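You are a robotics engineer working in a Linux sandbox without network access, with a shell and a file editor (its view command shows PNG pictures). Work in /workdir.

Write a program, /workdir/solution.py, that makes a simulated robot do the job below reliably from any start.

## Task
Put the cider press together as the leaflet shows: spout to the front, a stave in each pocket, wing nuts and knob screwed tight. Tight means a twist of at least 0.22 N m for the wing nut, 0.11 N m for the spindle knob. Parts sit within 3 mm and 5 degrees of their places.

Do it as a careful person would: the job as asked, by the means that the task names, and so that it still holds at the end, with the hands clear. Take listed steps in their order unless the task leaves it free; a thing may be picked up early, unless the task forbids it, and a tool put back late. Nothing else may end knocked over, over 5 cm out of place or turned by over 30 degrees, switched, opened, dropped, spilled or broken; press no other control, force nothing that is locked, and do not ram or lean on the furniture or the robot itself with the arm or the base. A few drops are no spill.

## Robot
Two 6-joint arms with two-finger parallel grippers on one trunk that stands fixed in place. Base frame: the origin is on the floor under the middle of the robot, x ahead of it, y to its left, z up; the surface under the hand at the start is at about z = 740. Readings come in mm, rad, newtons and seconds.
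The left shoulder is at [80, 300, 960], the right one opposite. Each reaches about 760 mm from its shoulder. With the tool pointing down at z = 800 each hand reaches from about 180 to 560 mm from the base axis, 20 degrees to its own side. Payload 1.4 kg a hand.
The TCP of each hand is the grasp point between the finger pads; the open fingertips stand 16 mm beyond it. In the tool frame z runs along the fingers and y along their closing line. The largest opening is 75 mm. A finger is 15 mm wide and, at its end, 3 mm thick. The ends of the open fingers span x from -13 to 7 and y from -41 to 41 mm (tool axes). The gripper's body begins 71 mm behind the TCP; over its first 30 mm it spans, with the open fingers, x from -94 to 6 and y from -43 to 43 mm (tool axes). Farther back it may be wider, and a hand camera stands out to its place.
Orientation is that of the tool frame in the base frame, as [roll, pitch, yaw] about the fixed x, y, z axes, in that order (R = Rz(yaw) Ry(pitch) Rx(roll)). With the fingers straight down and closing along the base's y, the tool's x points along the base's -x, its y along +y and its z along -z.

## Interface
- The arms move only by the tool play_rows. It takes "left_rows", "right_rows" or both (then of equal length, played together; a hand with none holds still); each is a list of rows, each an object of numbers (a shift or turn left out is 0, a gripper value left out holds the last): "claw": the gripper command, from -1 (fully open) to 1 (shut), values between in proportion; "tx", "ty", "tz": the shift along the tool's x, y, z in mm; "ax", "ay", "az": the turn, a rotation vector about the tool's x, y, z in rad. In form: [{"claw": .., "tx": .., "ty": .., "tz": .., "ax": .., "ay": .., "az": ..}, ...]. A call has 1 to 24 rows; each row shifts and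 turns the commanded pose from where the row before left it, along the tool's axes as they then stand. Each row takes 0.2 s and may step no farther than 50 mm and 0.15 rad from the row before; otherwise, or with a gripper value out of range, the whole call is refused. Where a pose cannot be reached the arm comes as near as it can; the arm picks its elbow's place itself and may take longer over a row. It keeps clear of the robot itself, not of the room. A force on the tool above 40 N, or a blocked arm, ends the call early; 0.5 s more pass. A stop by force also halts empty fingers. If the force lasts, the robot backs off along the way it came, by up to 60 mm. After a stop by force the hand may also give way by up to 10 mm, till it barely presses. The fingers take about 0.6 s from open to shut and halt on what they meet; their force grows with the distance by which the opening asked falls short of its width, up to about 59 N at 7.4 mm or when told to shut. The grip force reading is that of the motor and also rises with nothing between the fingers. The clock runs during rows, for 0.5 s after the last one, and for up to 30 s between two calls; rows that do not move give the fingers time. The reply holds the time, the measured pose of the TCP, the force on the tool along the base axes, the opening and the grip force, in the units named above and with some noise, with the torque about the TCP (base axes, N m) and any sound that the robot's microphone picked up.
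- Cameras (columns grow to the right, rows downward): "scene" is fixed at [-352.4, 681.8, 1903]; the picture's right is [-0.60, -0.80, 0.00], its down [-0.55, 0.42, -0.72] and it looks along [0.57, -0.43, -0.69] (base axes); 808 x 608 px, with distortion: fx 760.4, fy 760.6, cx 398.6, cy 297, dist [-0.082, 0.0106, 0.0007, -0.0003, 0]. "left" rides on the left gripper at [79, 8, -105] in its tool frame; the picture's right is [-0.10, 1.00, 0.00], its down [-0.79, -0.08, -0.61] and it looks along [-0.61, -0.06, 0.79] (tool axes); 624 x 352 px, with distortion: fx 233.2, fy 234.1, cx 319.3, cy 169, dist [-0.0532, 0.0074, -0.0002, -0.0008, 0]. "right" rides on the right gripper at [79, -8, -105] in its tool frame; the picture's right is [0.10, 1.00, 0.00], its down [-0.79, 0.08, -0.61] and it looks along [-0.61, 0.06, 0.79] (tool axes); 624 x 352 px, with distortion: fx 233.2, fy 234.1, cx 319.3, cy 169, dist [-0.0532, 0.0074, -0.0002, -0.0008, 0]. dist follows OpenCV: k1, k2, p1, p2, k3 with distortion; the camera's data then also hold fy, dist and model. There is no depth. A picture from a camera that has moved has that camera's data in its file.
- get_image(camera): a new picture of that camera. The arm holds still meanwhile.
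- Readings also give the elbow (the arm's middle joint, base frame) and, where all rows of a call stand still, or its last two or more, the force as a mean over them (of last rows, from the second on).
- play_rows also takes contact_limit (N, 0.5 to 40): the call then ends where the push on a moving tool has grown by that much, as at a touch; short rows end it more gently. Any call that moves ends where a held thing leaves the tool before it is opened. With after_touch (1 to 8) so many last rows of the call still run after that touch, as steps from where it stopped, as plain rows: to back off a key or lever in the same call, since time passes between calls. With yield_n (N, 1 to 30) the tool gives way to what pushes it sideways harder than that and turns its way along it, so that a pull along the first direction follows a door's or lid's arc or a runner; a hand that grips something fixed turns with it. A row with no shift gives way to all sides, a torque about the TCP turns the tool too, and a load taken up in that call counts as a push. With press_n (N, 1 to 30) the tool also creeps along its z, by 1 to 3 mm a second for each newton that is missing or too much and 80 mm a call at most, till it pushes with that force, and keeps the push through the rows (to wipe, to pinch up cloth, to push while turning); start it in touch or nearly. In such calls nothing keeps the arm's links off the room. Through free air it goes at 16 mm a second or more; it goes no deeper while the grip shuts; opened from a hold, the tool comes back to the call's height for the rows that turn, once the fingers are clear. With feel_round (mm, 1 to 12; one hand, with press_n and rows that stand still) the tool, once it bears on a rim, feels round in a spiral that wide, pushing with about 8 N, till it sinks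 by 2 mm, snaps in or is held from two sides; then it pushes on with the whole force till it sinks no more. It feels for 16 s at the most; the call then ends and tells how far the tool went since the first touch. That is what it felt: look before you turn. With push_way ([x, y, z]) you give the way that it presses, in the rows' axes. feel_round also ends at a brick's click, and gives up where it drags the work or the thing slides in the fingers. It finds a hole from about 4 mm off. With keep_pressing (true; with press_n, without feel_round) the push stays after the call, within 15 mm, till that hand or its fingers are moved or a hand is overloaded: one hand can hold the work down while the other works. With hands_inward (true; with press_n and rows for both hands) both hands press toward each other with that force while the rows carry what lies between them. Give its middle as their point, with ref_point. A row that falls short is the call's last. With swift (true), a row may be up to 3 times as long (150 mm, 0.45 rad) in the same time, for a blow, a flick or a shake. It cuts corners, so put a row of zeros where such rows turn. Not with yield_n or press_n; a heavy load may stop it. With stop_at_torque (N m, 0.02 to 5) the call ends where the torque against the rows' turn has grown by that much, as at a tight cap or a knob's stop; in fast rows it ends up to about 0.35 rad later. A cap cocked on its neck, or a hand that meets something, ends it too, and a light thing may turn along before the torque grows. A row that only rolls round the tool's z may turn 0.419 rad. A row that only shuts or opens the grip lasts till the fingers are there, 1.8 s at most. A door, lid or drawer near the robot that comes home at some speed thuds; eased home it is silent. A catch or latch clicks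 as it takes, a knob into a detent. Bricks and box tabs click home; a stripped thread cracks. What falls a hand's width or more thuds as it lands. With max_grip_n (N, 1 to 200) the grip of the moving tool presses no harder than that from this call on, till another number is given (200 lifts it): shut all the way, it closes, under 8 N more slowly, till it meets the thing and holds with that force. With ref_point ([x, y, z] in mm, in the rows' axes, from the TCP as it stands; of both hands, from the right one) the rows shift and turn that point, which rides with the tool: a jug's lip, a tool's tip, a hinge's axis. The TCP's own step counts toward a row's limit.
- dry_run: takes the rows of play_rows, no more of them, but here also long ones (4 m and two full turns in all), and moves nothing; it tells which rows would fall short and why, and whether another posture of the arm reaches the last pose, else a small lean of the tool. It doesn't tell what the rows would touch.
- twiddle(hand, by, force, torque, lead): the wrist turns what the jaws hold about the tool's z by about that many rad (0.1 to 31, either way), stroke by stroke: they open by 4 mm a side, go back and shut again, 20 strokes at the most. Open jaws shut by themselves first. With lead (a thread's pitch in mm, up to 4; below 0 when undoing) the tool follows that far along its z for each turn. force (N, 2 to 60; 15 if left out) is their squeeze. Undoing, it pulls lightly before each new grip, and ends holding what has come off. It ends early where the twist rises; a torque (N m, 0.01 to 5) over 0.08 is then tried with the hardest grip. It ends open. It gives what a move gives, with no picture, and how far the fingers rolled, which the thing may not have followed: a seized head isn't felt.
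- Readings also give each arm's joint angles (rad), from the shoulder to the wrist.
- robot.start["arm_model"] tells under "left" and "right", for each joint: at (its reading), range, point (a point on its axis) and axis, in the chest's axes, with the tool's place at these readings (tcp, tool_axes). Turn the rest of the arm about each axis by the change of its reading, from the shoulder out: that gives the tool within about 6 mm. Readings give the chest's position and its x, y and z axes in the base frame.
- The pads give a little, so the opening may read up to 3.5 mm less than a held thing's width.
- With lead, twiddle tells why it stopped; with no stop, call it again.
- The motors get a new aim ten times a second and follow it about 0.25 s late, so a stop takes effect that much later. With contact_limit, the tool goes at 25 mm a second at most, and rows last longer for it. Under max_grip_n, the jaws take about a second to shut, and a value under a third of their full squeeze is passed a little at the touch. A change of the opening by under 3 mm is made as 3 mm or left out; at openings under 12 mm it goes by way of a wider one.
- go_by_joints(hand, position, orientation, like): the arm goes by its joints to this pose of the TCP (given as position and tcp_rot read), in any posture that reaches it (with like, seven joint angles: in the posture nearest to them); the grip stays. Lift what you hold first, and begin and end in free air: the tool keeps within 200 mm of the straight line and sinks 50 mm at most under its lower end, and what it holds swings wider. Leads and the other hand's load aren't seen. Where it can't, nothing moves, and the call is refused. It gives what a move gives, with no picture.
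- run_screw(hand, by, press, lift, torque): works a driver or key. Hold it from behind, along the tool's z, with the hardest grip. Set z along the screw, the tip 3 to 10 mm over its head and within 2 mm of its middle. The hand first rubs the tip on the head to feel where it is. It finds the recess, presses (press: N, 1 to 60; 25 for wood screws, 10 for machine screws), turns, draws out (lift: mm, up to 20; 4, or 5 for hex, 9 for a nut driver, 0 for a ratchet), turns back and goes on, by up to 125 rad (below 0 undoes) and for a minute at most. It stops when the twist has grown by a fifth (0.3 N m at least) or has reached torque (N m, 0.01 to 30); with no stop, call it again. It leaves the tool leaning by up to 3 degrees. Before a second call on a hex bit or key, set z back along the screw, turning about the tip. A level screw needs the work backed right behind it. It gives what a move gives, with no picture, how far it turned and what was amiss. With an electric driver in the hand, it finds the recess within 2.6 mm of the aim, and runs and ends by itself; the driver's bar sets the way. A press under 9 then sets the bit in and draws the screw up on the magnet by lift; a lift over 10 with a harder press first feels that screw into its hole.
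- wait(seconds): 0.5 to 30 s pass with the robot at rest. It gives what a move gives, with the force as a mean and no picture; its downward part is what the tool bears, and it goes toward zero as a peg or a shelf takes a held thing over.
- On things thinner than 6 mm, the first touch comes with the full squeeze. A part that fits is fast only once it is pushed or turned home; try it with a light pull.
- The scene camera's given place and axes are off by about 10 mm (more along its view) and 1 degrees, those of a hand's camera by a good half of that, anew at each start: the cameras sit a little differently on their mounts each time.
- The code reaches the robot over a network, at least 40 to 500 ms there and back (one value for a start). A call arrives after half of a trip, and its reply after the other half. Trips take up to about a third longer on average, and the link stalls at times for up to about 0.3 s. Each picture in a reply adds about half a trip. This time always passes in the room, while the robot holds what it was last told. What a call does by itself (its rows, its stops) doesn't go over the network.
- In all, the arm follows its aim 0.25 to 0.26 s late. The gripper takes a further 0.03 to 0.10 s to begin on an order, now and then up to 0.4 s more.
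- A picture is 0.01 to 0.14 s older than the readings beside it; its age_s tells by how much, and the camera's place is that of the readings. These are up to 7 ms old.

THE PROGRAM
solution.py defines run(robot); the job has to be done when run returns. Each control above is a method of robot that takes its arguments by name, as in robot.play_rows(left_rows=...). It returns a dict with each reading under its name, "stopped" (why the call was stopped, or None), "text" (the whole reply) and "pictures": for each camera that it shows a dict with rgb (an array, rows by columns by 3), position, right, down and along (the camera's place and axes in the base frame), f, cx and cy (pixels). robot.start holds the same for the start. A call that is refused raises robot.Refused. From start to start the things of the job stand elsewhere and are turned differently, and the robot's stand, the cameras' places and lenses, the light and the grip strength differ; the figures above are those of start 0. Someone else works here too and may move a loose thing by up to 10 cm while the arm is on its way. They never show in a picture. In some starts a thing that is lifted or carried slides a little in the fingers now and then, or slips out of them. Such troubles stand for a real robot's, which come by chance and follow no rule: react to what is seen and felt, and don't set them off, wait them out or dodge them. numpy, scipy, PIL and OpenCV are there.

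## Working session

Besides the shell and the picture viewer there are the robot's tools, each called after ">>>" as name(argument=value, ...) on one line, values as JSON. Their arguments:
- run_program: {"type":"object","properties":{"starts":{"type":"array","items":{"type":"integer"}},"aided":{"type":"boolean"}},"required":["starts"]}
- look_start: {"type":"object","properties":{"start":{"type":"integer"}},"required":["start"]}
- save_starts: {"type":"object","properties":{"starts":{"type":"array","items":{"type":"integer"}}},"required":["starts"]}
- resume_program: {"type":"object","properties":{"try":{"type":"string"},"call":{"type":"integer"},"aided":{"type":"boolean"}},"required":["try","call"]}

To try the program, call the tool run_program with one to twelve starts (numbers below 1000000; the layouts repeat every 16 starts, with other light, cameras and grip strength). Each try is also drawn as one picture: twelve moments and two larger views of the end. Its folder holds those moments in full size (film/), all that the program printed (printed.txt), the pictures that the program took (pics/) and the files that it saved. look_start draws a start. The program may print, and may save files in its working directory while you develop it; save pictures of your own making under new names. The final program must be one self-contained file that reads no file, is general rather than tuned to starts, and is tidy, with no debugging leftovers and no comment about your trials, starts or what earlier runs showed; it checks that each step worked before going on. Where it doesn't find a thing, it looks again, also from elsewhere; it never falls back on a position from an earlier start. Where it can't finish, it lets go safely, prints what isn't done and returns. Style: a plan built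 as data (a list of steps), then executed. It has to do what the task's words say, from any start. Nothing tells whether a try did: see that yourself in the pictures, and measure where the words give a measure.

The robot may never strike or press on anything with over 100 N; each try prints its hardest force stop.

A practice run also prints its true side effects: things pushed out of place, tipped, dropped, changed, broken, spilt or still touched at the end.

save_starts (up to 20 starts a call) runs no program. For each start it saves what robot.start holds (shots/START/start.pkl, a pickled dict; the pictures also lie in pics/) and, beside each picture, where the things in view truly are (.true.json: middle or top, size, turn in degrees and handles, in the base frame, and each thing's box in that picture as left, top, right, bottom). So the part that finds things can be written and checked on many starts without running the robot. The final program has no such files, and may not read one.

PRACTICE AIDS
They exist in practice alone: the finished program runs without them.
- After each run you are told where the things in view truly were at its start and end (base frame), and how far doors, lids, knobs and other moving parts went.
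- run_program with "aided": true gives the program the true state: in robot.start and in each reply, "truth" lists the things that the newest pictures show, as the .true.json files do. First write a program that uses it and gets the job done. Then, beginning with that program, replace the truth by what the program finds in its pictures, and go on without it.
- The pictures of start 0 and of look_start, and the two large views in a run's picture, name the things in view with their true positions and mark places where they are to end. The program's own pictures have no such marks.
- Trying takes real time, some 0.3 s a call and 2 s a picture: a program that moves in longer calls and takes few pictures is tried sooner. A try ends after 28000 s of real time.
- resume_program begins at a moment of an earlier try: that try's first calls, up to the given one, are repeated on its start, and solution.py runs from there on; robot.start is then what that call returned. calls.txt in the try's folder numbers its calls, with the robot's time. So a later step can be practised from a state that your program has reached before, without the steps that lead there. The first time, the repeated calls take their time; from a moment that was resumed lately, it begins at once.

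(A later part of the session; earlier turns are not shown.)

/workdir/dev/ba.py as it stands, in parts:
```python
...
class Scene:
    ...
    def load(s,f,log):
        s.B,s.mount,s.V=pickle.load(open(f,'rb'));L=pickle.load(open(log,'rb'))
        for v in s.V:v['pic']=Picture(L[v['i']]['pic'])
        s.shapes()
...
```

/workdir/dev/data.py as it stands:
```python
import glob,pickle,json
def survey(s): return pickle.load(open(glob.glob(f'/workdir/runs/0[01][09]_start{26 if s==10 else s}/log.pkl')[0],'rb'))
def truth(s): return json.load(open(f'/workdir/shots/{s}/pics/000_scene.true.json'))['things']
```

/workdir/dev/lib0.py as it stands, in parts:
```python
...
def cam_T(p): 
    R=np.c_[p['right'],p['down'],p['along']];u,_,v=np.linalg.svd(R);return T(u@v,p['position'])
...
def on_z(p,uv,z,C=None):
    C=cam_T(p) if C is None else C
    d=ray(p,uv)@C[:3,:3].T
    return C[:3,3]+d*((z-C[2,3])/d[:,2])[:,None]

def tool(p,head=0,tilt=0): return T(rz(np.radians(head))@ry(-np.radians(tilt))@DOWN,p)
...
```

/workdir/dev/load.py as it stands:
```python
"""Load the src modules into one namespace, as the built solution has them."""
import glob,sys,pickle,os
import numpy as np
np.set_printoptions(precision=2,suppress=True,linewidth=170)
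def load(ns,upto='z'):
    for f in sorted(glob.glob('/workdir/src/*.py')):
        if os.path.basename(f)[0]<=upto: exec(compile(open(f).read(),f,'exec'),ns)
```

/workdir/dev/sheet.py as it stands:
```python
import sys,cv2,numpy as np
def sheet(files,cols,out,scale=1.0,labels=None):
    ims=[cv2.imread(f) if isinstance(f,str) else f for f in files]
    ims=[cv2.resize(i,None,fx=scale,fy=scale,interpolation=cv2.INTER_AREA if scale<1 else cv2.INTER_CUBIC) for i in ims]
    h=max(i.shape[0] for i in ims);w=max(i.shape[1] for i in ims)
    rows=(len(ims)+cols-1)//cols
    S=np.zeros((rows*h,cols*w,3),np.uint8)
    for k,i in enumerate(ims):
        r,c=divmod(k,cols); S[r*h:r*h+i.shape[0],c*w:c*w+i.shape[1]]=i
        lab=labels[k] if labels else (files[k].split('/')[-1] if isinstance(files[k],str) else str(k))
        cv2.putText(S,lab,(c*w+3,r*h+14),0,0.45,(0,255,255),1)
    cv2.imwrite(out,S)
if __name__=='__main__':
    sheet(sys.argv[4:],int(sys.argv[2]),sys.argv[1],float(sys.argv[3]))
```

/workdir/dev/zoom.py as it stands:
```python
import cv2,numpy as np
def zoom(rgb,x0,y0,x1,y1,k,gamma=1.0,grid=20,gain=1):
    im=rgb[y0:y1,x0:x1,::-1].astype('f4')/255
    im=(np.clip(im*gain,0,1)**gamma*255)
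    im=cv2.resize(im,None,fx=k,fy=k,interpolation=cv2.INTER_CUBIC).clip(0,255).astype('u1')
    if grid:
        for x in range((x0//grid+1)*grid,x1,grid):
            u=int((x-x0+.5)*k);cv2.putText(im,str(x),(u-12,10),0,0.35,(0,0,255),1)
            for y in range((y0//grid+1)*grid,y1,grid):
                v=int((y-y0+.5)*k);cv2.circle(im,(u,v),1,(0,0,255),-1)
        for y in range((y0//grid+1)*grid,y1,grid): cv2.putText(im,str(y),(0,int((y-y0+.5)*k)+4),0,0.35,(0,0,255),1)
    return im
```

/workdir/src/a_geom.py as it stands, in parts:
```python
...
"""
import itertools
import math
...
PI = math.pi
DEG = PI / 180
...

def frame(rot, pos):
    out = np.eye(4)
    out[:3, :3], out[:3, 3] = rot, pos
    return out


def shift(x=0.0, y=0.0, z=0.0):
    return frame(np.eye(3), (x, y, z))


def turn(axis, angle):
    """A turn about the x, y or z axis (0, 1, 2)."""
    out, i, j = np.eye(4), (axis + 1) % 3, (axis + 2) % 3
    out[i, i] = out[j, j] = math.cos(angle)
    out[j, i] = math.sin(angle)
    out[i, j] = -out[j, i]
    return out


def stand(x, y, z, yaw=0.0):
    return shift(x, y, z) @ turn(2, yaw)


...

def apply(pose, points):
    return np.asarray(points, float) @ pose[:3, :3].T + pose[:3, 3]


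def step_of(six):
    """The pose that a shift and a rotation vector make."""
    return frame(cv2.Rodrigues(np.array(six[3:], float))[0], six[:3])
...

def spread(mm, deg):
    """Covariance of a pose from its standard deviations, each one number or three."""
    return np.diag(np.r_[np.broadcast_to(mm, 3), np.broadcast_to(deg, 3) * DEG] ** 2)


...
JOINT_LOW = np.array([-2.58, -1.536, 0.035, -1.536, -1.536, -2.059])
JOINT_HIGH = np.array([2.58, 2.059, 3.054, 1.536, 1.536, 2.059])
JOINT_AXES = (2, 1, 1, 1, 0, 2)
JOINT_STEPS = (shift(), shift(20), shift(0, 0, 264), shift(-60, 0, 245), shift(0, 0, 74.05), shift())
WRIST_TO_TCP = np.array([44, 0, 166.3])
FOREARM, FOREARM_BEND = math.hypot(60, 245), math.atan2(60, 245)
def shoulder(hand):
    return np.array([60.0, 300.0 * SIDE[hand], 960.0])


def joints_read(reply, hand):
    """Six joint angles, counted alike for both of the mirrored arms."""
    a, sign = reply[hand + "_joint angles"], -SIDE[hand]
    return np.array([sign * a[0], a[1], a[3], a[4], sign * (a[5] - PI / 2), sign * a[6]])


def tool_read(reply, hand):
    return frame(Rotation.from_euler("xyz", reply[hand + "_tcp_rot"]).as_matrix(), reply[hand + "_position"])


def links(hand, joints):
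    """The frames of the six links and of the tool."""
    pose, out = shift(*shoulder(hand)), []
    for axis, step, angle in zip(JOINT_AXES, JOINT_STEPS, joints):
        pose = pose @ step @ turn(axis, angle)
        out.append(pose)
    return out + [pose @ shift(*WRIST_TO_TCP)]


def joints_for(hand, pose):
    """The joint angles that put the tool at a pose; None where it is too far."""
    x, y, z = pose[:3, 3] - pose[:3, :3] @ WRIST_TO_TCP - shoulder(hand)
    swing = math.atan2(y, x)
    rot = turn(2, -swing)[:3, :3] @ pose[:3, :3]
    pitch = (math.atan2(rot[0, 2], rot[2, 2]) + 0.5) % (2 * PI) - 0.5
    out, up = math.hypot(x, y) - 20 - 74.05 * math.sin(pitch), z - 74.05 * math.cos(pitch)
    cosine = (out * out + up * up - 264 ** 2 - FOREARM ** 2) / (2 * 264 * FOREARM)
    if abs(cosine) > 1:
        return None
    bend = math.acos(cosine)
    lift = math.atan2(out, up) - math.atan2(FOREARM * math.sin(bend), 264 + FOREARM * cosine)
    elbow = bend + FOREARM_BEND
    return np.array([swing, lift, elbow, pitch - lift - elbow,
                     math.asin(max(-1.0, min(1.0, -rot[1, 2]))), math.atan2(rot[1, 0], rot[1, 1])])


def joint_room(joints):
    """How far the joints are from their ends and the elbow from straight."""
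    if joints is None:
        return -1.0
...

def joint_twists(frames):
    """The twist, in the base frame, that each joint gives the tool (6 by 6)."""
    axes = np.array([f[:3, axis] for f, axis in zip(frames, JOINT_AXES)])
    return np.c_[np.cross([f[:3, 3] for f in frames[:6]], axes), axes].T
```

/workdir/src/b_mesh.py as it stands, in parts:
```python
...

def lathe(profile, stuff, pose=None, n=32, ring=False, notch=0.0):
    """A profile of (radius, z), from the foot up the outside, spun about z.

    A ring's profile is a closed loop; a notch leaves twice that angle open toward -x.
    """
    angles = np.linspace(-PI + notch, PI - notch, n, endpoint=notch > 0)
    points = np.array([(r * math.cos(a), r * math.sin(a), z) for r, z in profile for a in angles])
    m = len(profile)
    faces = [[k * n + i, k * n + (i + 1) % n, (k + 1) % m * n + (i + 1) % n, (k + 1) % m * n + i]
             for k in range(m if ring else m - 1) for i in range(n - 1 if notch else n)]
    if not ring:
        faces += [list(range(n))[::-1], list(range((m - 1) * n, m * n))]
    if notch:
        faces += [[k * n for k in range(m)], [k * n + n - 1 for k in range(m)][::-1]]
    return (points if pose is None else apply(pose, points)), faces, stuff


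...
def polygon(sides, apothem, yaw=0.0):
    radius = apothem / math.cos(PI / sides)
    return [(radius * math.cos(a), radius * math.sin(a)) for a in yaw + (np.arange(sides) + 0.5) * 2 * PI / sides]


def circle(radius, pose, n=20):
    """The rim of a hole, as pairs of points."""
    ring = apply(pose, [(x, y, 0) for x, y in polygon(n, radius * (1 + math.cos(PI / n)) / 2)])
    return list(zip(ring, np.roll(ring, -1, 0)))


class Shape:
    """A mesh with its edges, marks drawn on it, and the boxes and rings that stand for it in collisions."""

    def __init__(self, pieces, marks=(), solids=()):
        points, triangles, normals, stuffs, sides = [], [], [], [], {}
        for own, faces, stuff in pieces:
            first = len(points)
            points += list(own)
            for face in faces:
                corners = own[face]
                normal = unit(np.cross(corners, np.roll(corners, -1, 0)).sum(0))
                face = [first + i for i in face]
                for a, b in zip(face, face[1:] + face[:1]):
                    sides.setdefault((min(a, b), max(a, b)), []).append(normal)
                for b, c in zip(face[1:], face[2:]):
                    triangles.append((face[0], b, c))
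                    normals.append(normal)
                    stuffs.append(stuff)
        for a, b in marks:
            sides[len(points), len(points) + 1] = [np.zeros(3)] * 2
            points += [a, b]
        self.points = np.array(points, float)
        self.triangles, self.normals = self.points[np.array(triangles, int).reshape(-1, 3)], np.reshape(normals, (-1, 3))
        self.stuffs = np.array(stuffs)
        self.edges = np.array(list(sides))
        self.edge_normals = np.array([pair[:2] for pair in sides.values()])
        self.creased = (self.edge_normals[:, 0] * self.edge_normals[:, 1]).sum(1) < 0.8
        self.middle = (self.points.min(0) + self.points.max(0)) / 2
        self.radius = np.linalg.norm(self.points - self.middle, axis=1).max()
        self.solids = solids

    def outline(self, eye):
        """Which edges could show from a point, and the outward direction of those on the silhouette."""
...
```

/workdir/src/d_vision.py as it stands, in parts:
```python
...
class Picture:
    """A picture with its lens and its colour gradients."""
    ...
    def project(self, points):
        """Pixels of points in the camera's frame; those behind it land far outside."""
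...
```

View /workdir/view/a.png

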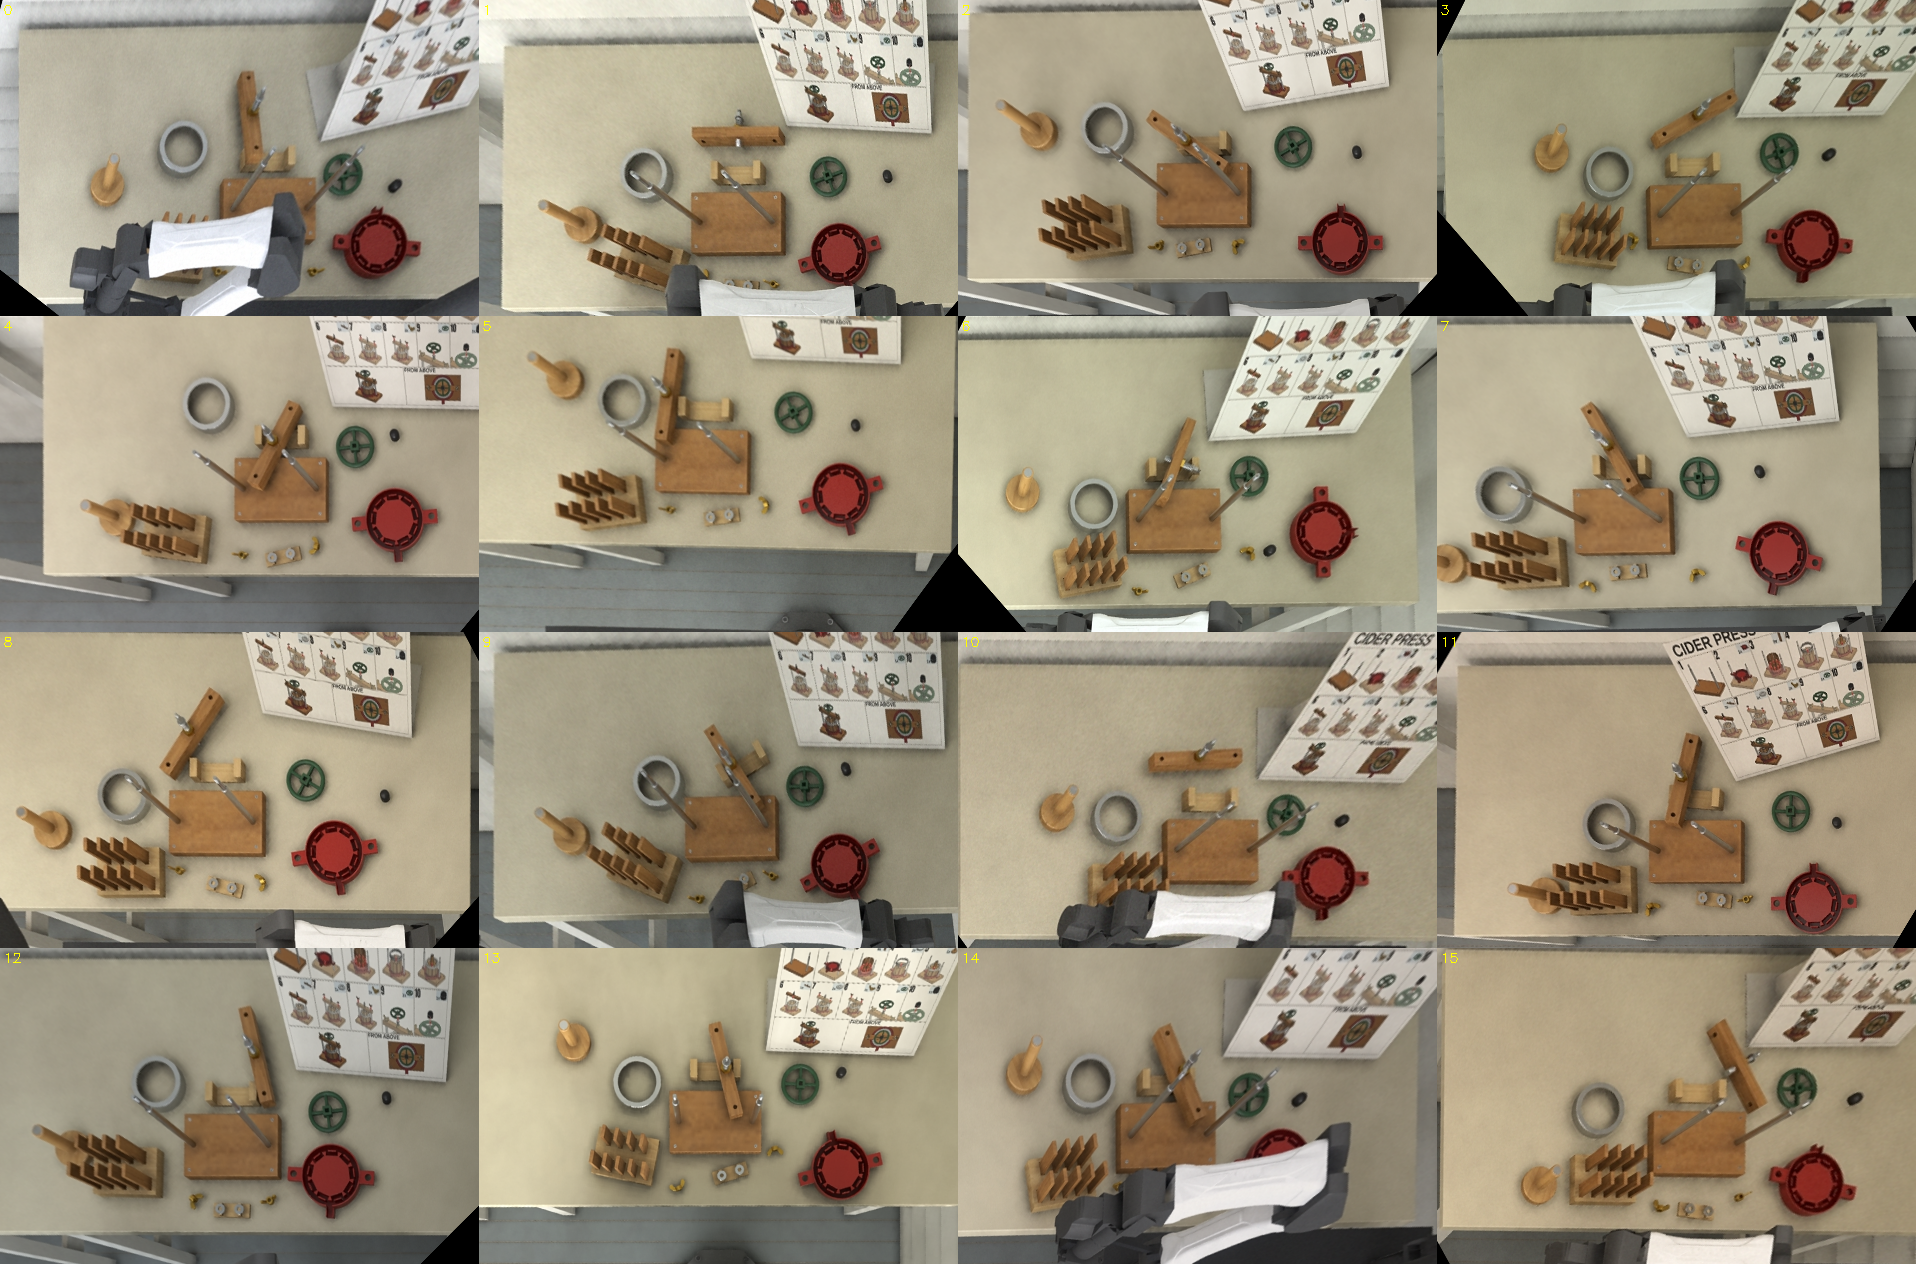

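```bash
cd /workdir; cp -r src dev/src_v0; sed -i "s#/workdir/src/\*.py#'+(ns.get('SRC') or '/workdir/src')+'/*.py#; s#glob.glob(''+#glob.glob(#" dev/load.py; cat dev/load.py | tail -2
python - <<'E'
import re
s=open('/workdir/src/a_geom.py').read()
s=s.replace('''def frame(rot, pos):
    out = np.eye(4)
    out[:3, :3], out[:3, 3] = rot, pos
    return out


def shift(x=0.0, y=0.0, z=0.0):
    return frame(np.eye(3), (x, y, z))


def turn(axis, angle):
    """A turn about the x, y or z axis (0, 1, 2)."""
    out, i, j = np.eye(4), (axis + 1) % 3, (axis + 2) % 3
    out[i, i] = out[j, j] = math.cos(angle)
    out[j, i] = math.sin(angle)
    out[i, j] = -out[j, i]
    return out
''','''def frame(rot, pos):
    out = np.eye(4)
    out[:3, :3], out[:3, 3] = rot, pos
    return out


def shift(x=0.0, y=0.0, z=0.0):
    return frame(np.eye(3), (x, y, z))


def turn(axis, angle):
    """A turn about the x, y or z axis (0, 1, 2); an array of angles gives an array of poses."""
    out, i, j = np.zeros(np.shape(angle) + (4, 4)), (axis + 1) % 3, (axis + 2) % 3
    out[..., axis, axis] = out[..., 3, 3] = 1
    out[..., i, i] = out[..., j, j] = np.cos(angle)
    out[..., j, i] = np.sin(angle)
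    out[..., i, j] = -out[..., j, i]
    return out
''')
s=s.replace('''def apply(pose, points):
    return np.asarray(points, float) @ pose[:3, :3].T + pose[:3, 3]
''','''def apply(pose, points):
    """Points carried by a pose, or by each of an array of poses."""
    if pose.ndim > 2:
        return points @ pose[..., :3, :3].swapaxes(-1, -2) + pose[..., None, :3, 3]
    return np.asarray(points, float) @ pose[:3, :3].T + pose[:3, 3]
''')
s=s.replace('''def spread(mm, deg):''','''def degrees(first, last, step):
    return np.arange(first, last + step / 2, step) * DEG


def spread(mm, deg):''')
a=s.index('def joints_read');b=s.index('def joint_twists')
s=s[:a]+'''def tool_read(reply, hand):
    return frame(Rotation.from_euler("xyz", reply[hand + "_tcp_rot"]).as_matrix(), reply[hand + "_position"])


def links(hand, joints):
    """The frames of the six links and of the tool."""
    pose, out = shift(*shoulder(hand)), []
    for k, (axis, step) in enumerate(zip(JOINT_AXES, JOINT_STEPS)):
        pose = pose @ step @ turn(axis, joints[..., k])
        out.append(pose)
    return out + [pose @ shift(*WRIST_TO_TCP)]


def joints_for(hand, poses):
    """The joint angles that put the tool at a pose, or at each of many; too far off, the elbow comes out straight."""
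    x, y, z = np.moveaxis(poses[..., :3, 3] - poses[..., :3, :3] @ WRIST_TO_TCP - shoulder(hand), -1, 0)
    swing = np.arctan2(y, x)
    rot = turn(2, -swing) @ poses
    pitch = (np.arctan2(rot[..., 0, 2], rot[..., 2, 2]) + 0.5) % (2 * PI) - 0.5
    out, up = np.hypot(x, y) - 20 - 74.05 * np.sin(pitch), z - 74.05 * np.cos(pitch)
    bend = np.arccos(np.clip((out * out + up * up - 264 ** 2 - FOREARM ** 2) / (2 * 264 * FOREARM), -1, 1))
    lift = np.arctan2(out, up) - np.arctan2(FOREARM * np.sin(bend), 264 + FOREARM * np.cos(bend))
    elbow = bend + FOREARM_BEND
    return np.stack([swing, lift, elbow, pitch - lift - elbow, np.arcsin(np.clip(-rot[..., 1, 2], -1, 1)),
                     np.arctan2(rot[..., 1, 0], rot[..., 1, 1])], -1)


def joint_room(joints):
    """How far the joints are from their ends and the elbow from straight."""
    return np.minimum(np.minimum(joints - JOINT_LOW, JOINT_HIGH - joints).min(-1), 0.5 * (joints[..., 2] - 0.4))


'''+s[b:]
open('/workdir/src/a_geom.py','w').write(s)

s=open('/workdir/src/b_mesh.py').read()
s=s.replace('''class Shape:
    """A mesh with its edges, marks drawn on it, and the boxes and rings that stand for it in collisions."""

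    def __init__(self, pieces, marks=(), solids=()):
        points, triangles, normals, stuffs, sides = [], [], [], [], {}
''','''def box(xs, ys, zs):
    """A solid for clearances: its middle, its half sizes and no radius."""
    return np.r_[np.mean([xs, ys, zs], 1), np.ptp([xs, ys, zs], axis=1) / 2, -1]


def ring(inner, outer, low, high, y=0.0):
    """An upright ring as a solid: its middle, its half sizes and its mean radius.  Inner 0 makes it a rod."""
    radius = (inner + outer) / 2 if inner else 0.0
    return np.array([0, y, (low + high) / 2, outer - radius, np.inf, (high - low) / 2, radius])


class Shape:
    """A mesh with its edges, marks drawn on it, and the boxes and rings that stand for it in clearances."""

    def __init__(self, pieces, marks=(), solids=()):
        self.pieces, self.marks, self.solids = pieces, marks, np.reshape(solids, (-1, 7))
        points, triangles, normals, sides, self.faces, self.stuffs, facing = [], [], [], {}, [], [], []
''')
s=s.replace('''                    normals.append(normal)
                    stuffs.append(stuff)
''','''                    normals.append(normal)
                self.faces.append(np.array(face))
                self.stuffs.append(stuff)
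                facing.append(np.r_[corners.mean(0), normal])
''')
s=s.replace('''        self.stuffs = np.array(stuffs)
''','''        self.face_middles, self.face_normals = np.split(np.reshape(facing, (-1, 6)), 2, 1)
''')
s=s.replace('''        self.solids = solids

''','''
    @functools.cached_property
    def cloud(self):
        """Points all over the surface, some 7 mm apart."""
        found = []
        for corners in self.triangles:
            n = math.ceil(np.linalg.norm(corners - np.roll(corners, 1, 0), axis=1).max() / 4)
            found.append(np.array([(i, j, n - i - j) for i in range(n + 1) for j in range(n + 1 - i)]) @ corners / n)
        found = np.vstack(found)
        found = found[np.argsort(-np.linalg.norm(found - self.middle, axis=1))]
        return found[np.unique(np.floor(found / 7), axis=0, return_index=True)[1]]

    def distances(self, points):
        """How far points in the shape's frame are from its solids; negative inside."""
        local = points[:, None] - self.solids[:, :3]
        round_ = self.solids[:, 6] >= 0
        local[:, round_, 0] = np.hypot(local[:, round_, 0], local[:, round_, 1]) - self.solids[round_, 6]
        beyond = np.abs(local) - self.solids[:, 3:6]
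        return (np.linalg.norm(np.maximum(beyond, 0), axis=2) + np.minimum(beyond.max(2), 0)).min(1)

''')
s=s.replace('''def lathe(profile, stuff, pose=None, n=32, ring=False, notch=0.0):''','''def lathe(profile, stuff, pose=None, n=32, hollow=False, notch=0.0):''').replace("A ring's profile","A hollow one's profile").replace("m if ring else","m if hollow else").replace("if not ring:","if not hollow:")
s=s.replace('''    ring = apply(pose, [(x, y, 0) for x, y in polygon(n, radius * (1 + math.cos(PI / n)) / 2)])
    return list(zip(ring, np.roll(ring, -1, 0)))''','''    rim = apply(pose, [(x, y, 0) for x, y in polygon(n, radius * (1 + math.cos(PI / n)) / 2)])
    return list(zip(rim, np.roll(rim, -1, 0)))''')
open('/workdir/src/b_mesh.py','w').write(s)
s=open('/workdir/src/a_geom.py').read().replace("import itertools","import functools\nimport itertools");open('/workdir/src/a_geom.py','w').write(s)
E
sed -i "1s#.*#import sys;sys.path.insert(0,'/workdir/dev');SRC='/workdir/dev/src_v0'#" dev/ba.py
cat > dev/t4.py <<'E'
exec(open('/workdir/dev/ba.py').read())
from data import *
from lib0 import cam_T,on_z
import PIL.Image
ims=[zoom(survey(13)[1]['pic']['rgb'],400,0,760,220,3,1,20),zoom(survey(15)[1]['pic']['rgb'],340,20,700,240,3,1,20),zoom(survey(1)[1]['pic']['rgb'],480,130,808,420,2.6,1,20),zoom(survey(10)[1]['pic']['rgb'],320,30,660,290,2.8,1,20)]
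sheet(ims,2,'view/a.png')
E
python dev/t4.py
```

```text
    for f in sorted(glob.glob((ns.get('SRC') or '/workdir/src')+'/*.py')):
        if os.path.basename(f)[0]<=upto: exec(compile(open(f).read(),f,'exec'),ns)
```

View /workdir/view/a.png

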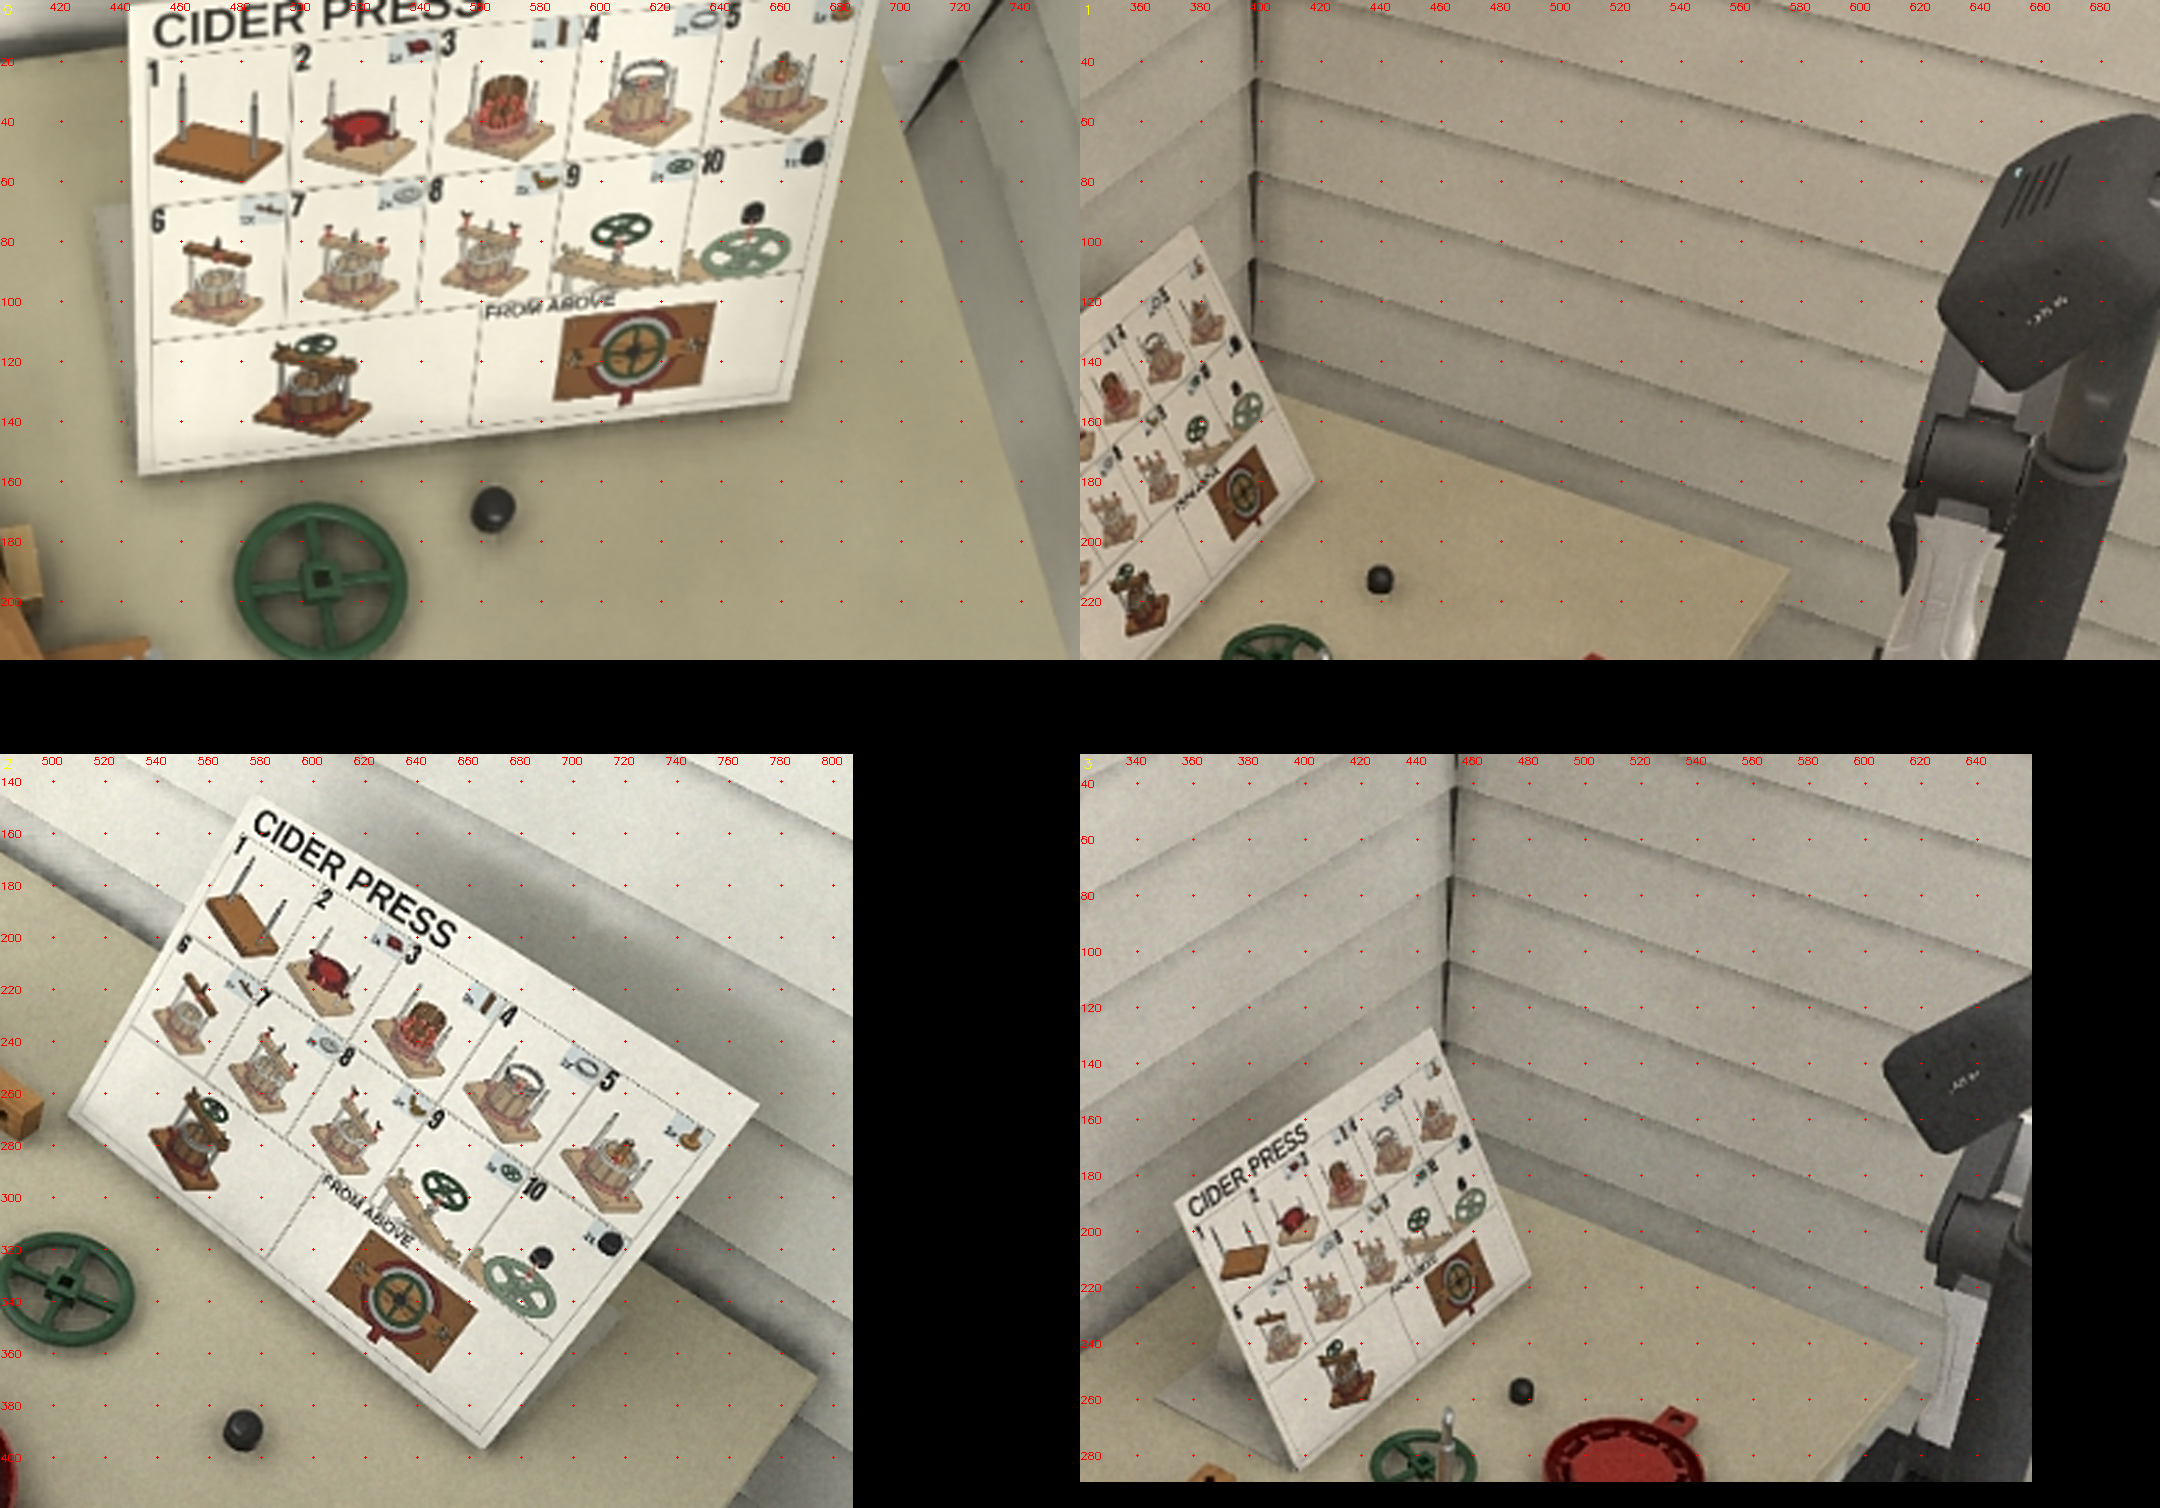

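```bash
cd /workdir; cat > dev/t5.py <<'E'
exec(open('/workdir/dev/ba.py').read())
from data import *
from lib0 import cam_T,on_z
from scipy.optimize import least_squares
for s,uv,extra in ((1,[(506,269),(666,397),(772,264),(575,145)],[(793,369)]),(10,[(397,285),(480,215),(445,127),(353,189)],[(346,259),(618,245)])):
    p=survey(s)[1]['pic'];P=Picture(p);C=inv(cam_T(p))
    def f(x):
        X,Y,yaw,w,h,l=x;c=apply(stand(X,Y,740,yaw)@turn(1,l),[(0,w,0),(0,-w,0),(0,-w,h),(0,w,h)]);return (P.project(apply(C,c))-uv).ravel()
    r=least_squares(f,[650,-300,0,200,250,.4]);print(r.x,r.x[5]/DEG,r.fun,apply(inv(stand(r.x[0],r.x[1],740,r.x[2])),on_z(p,extra,740)),on_z(p,extra,740))
p=pickle.load(open('shots/13/start.pkl','rb'))['pictures']['scene']
print('slab',on_z(p,[((1432-1292)/.8,(908-486)/.8),((1888-1292)/.8,(836-486)/.8)],893))
p=pickle.load(open('shots/1/start.pkl','rb'))['pictures']['scene']
print('slab',on_z(p,[(333/.8,418/.8),(112/.8,187/.8)],893),'table',on_z(p,[(107/.8,148/.8),(280/.8,71/.8),(635/.8,295/.8)],740))
E
python dev/t5.py
```

```text
[ 672.99 -342.09   -0.04  204.36  293.32    0.52] 29.733918441258467 [-0.4   0.26  0.65  0.05 -0.71  0.24  0.51 -0.58] [[ 245.38 -331.3     0.  ]] [[ 905.34 -682.66  740.  ]]
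[ 624.44 -333.86   -0.02  205.64  296.64    0.52] 29.91884117659572 [-0.13 -0.21  0.15  0.22 -0.14 -0.26  0.12  0.23] [[ 184.27  211.07   -0.  ]
 [-402.12 -343.36    0.  ]] [[ 813.81 -127.35  740.  ]
 [ 214.06 -667.29  740.  ]]
slab [[ 168.35  428.42  893.  ]
 [ 155.38 -425.79  893.  ]]
slab [[ 134.63 -443.33  893.  ]
 [ 108.08  305.78  893.  ]] table [[ 207.38  668.6   740.  ]
 [ 887.5   656.12  740.  ]
 [ 907.04 -683.44  740.  ]]
```

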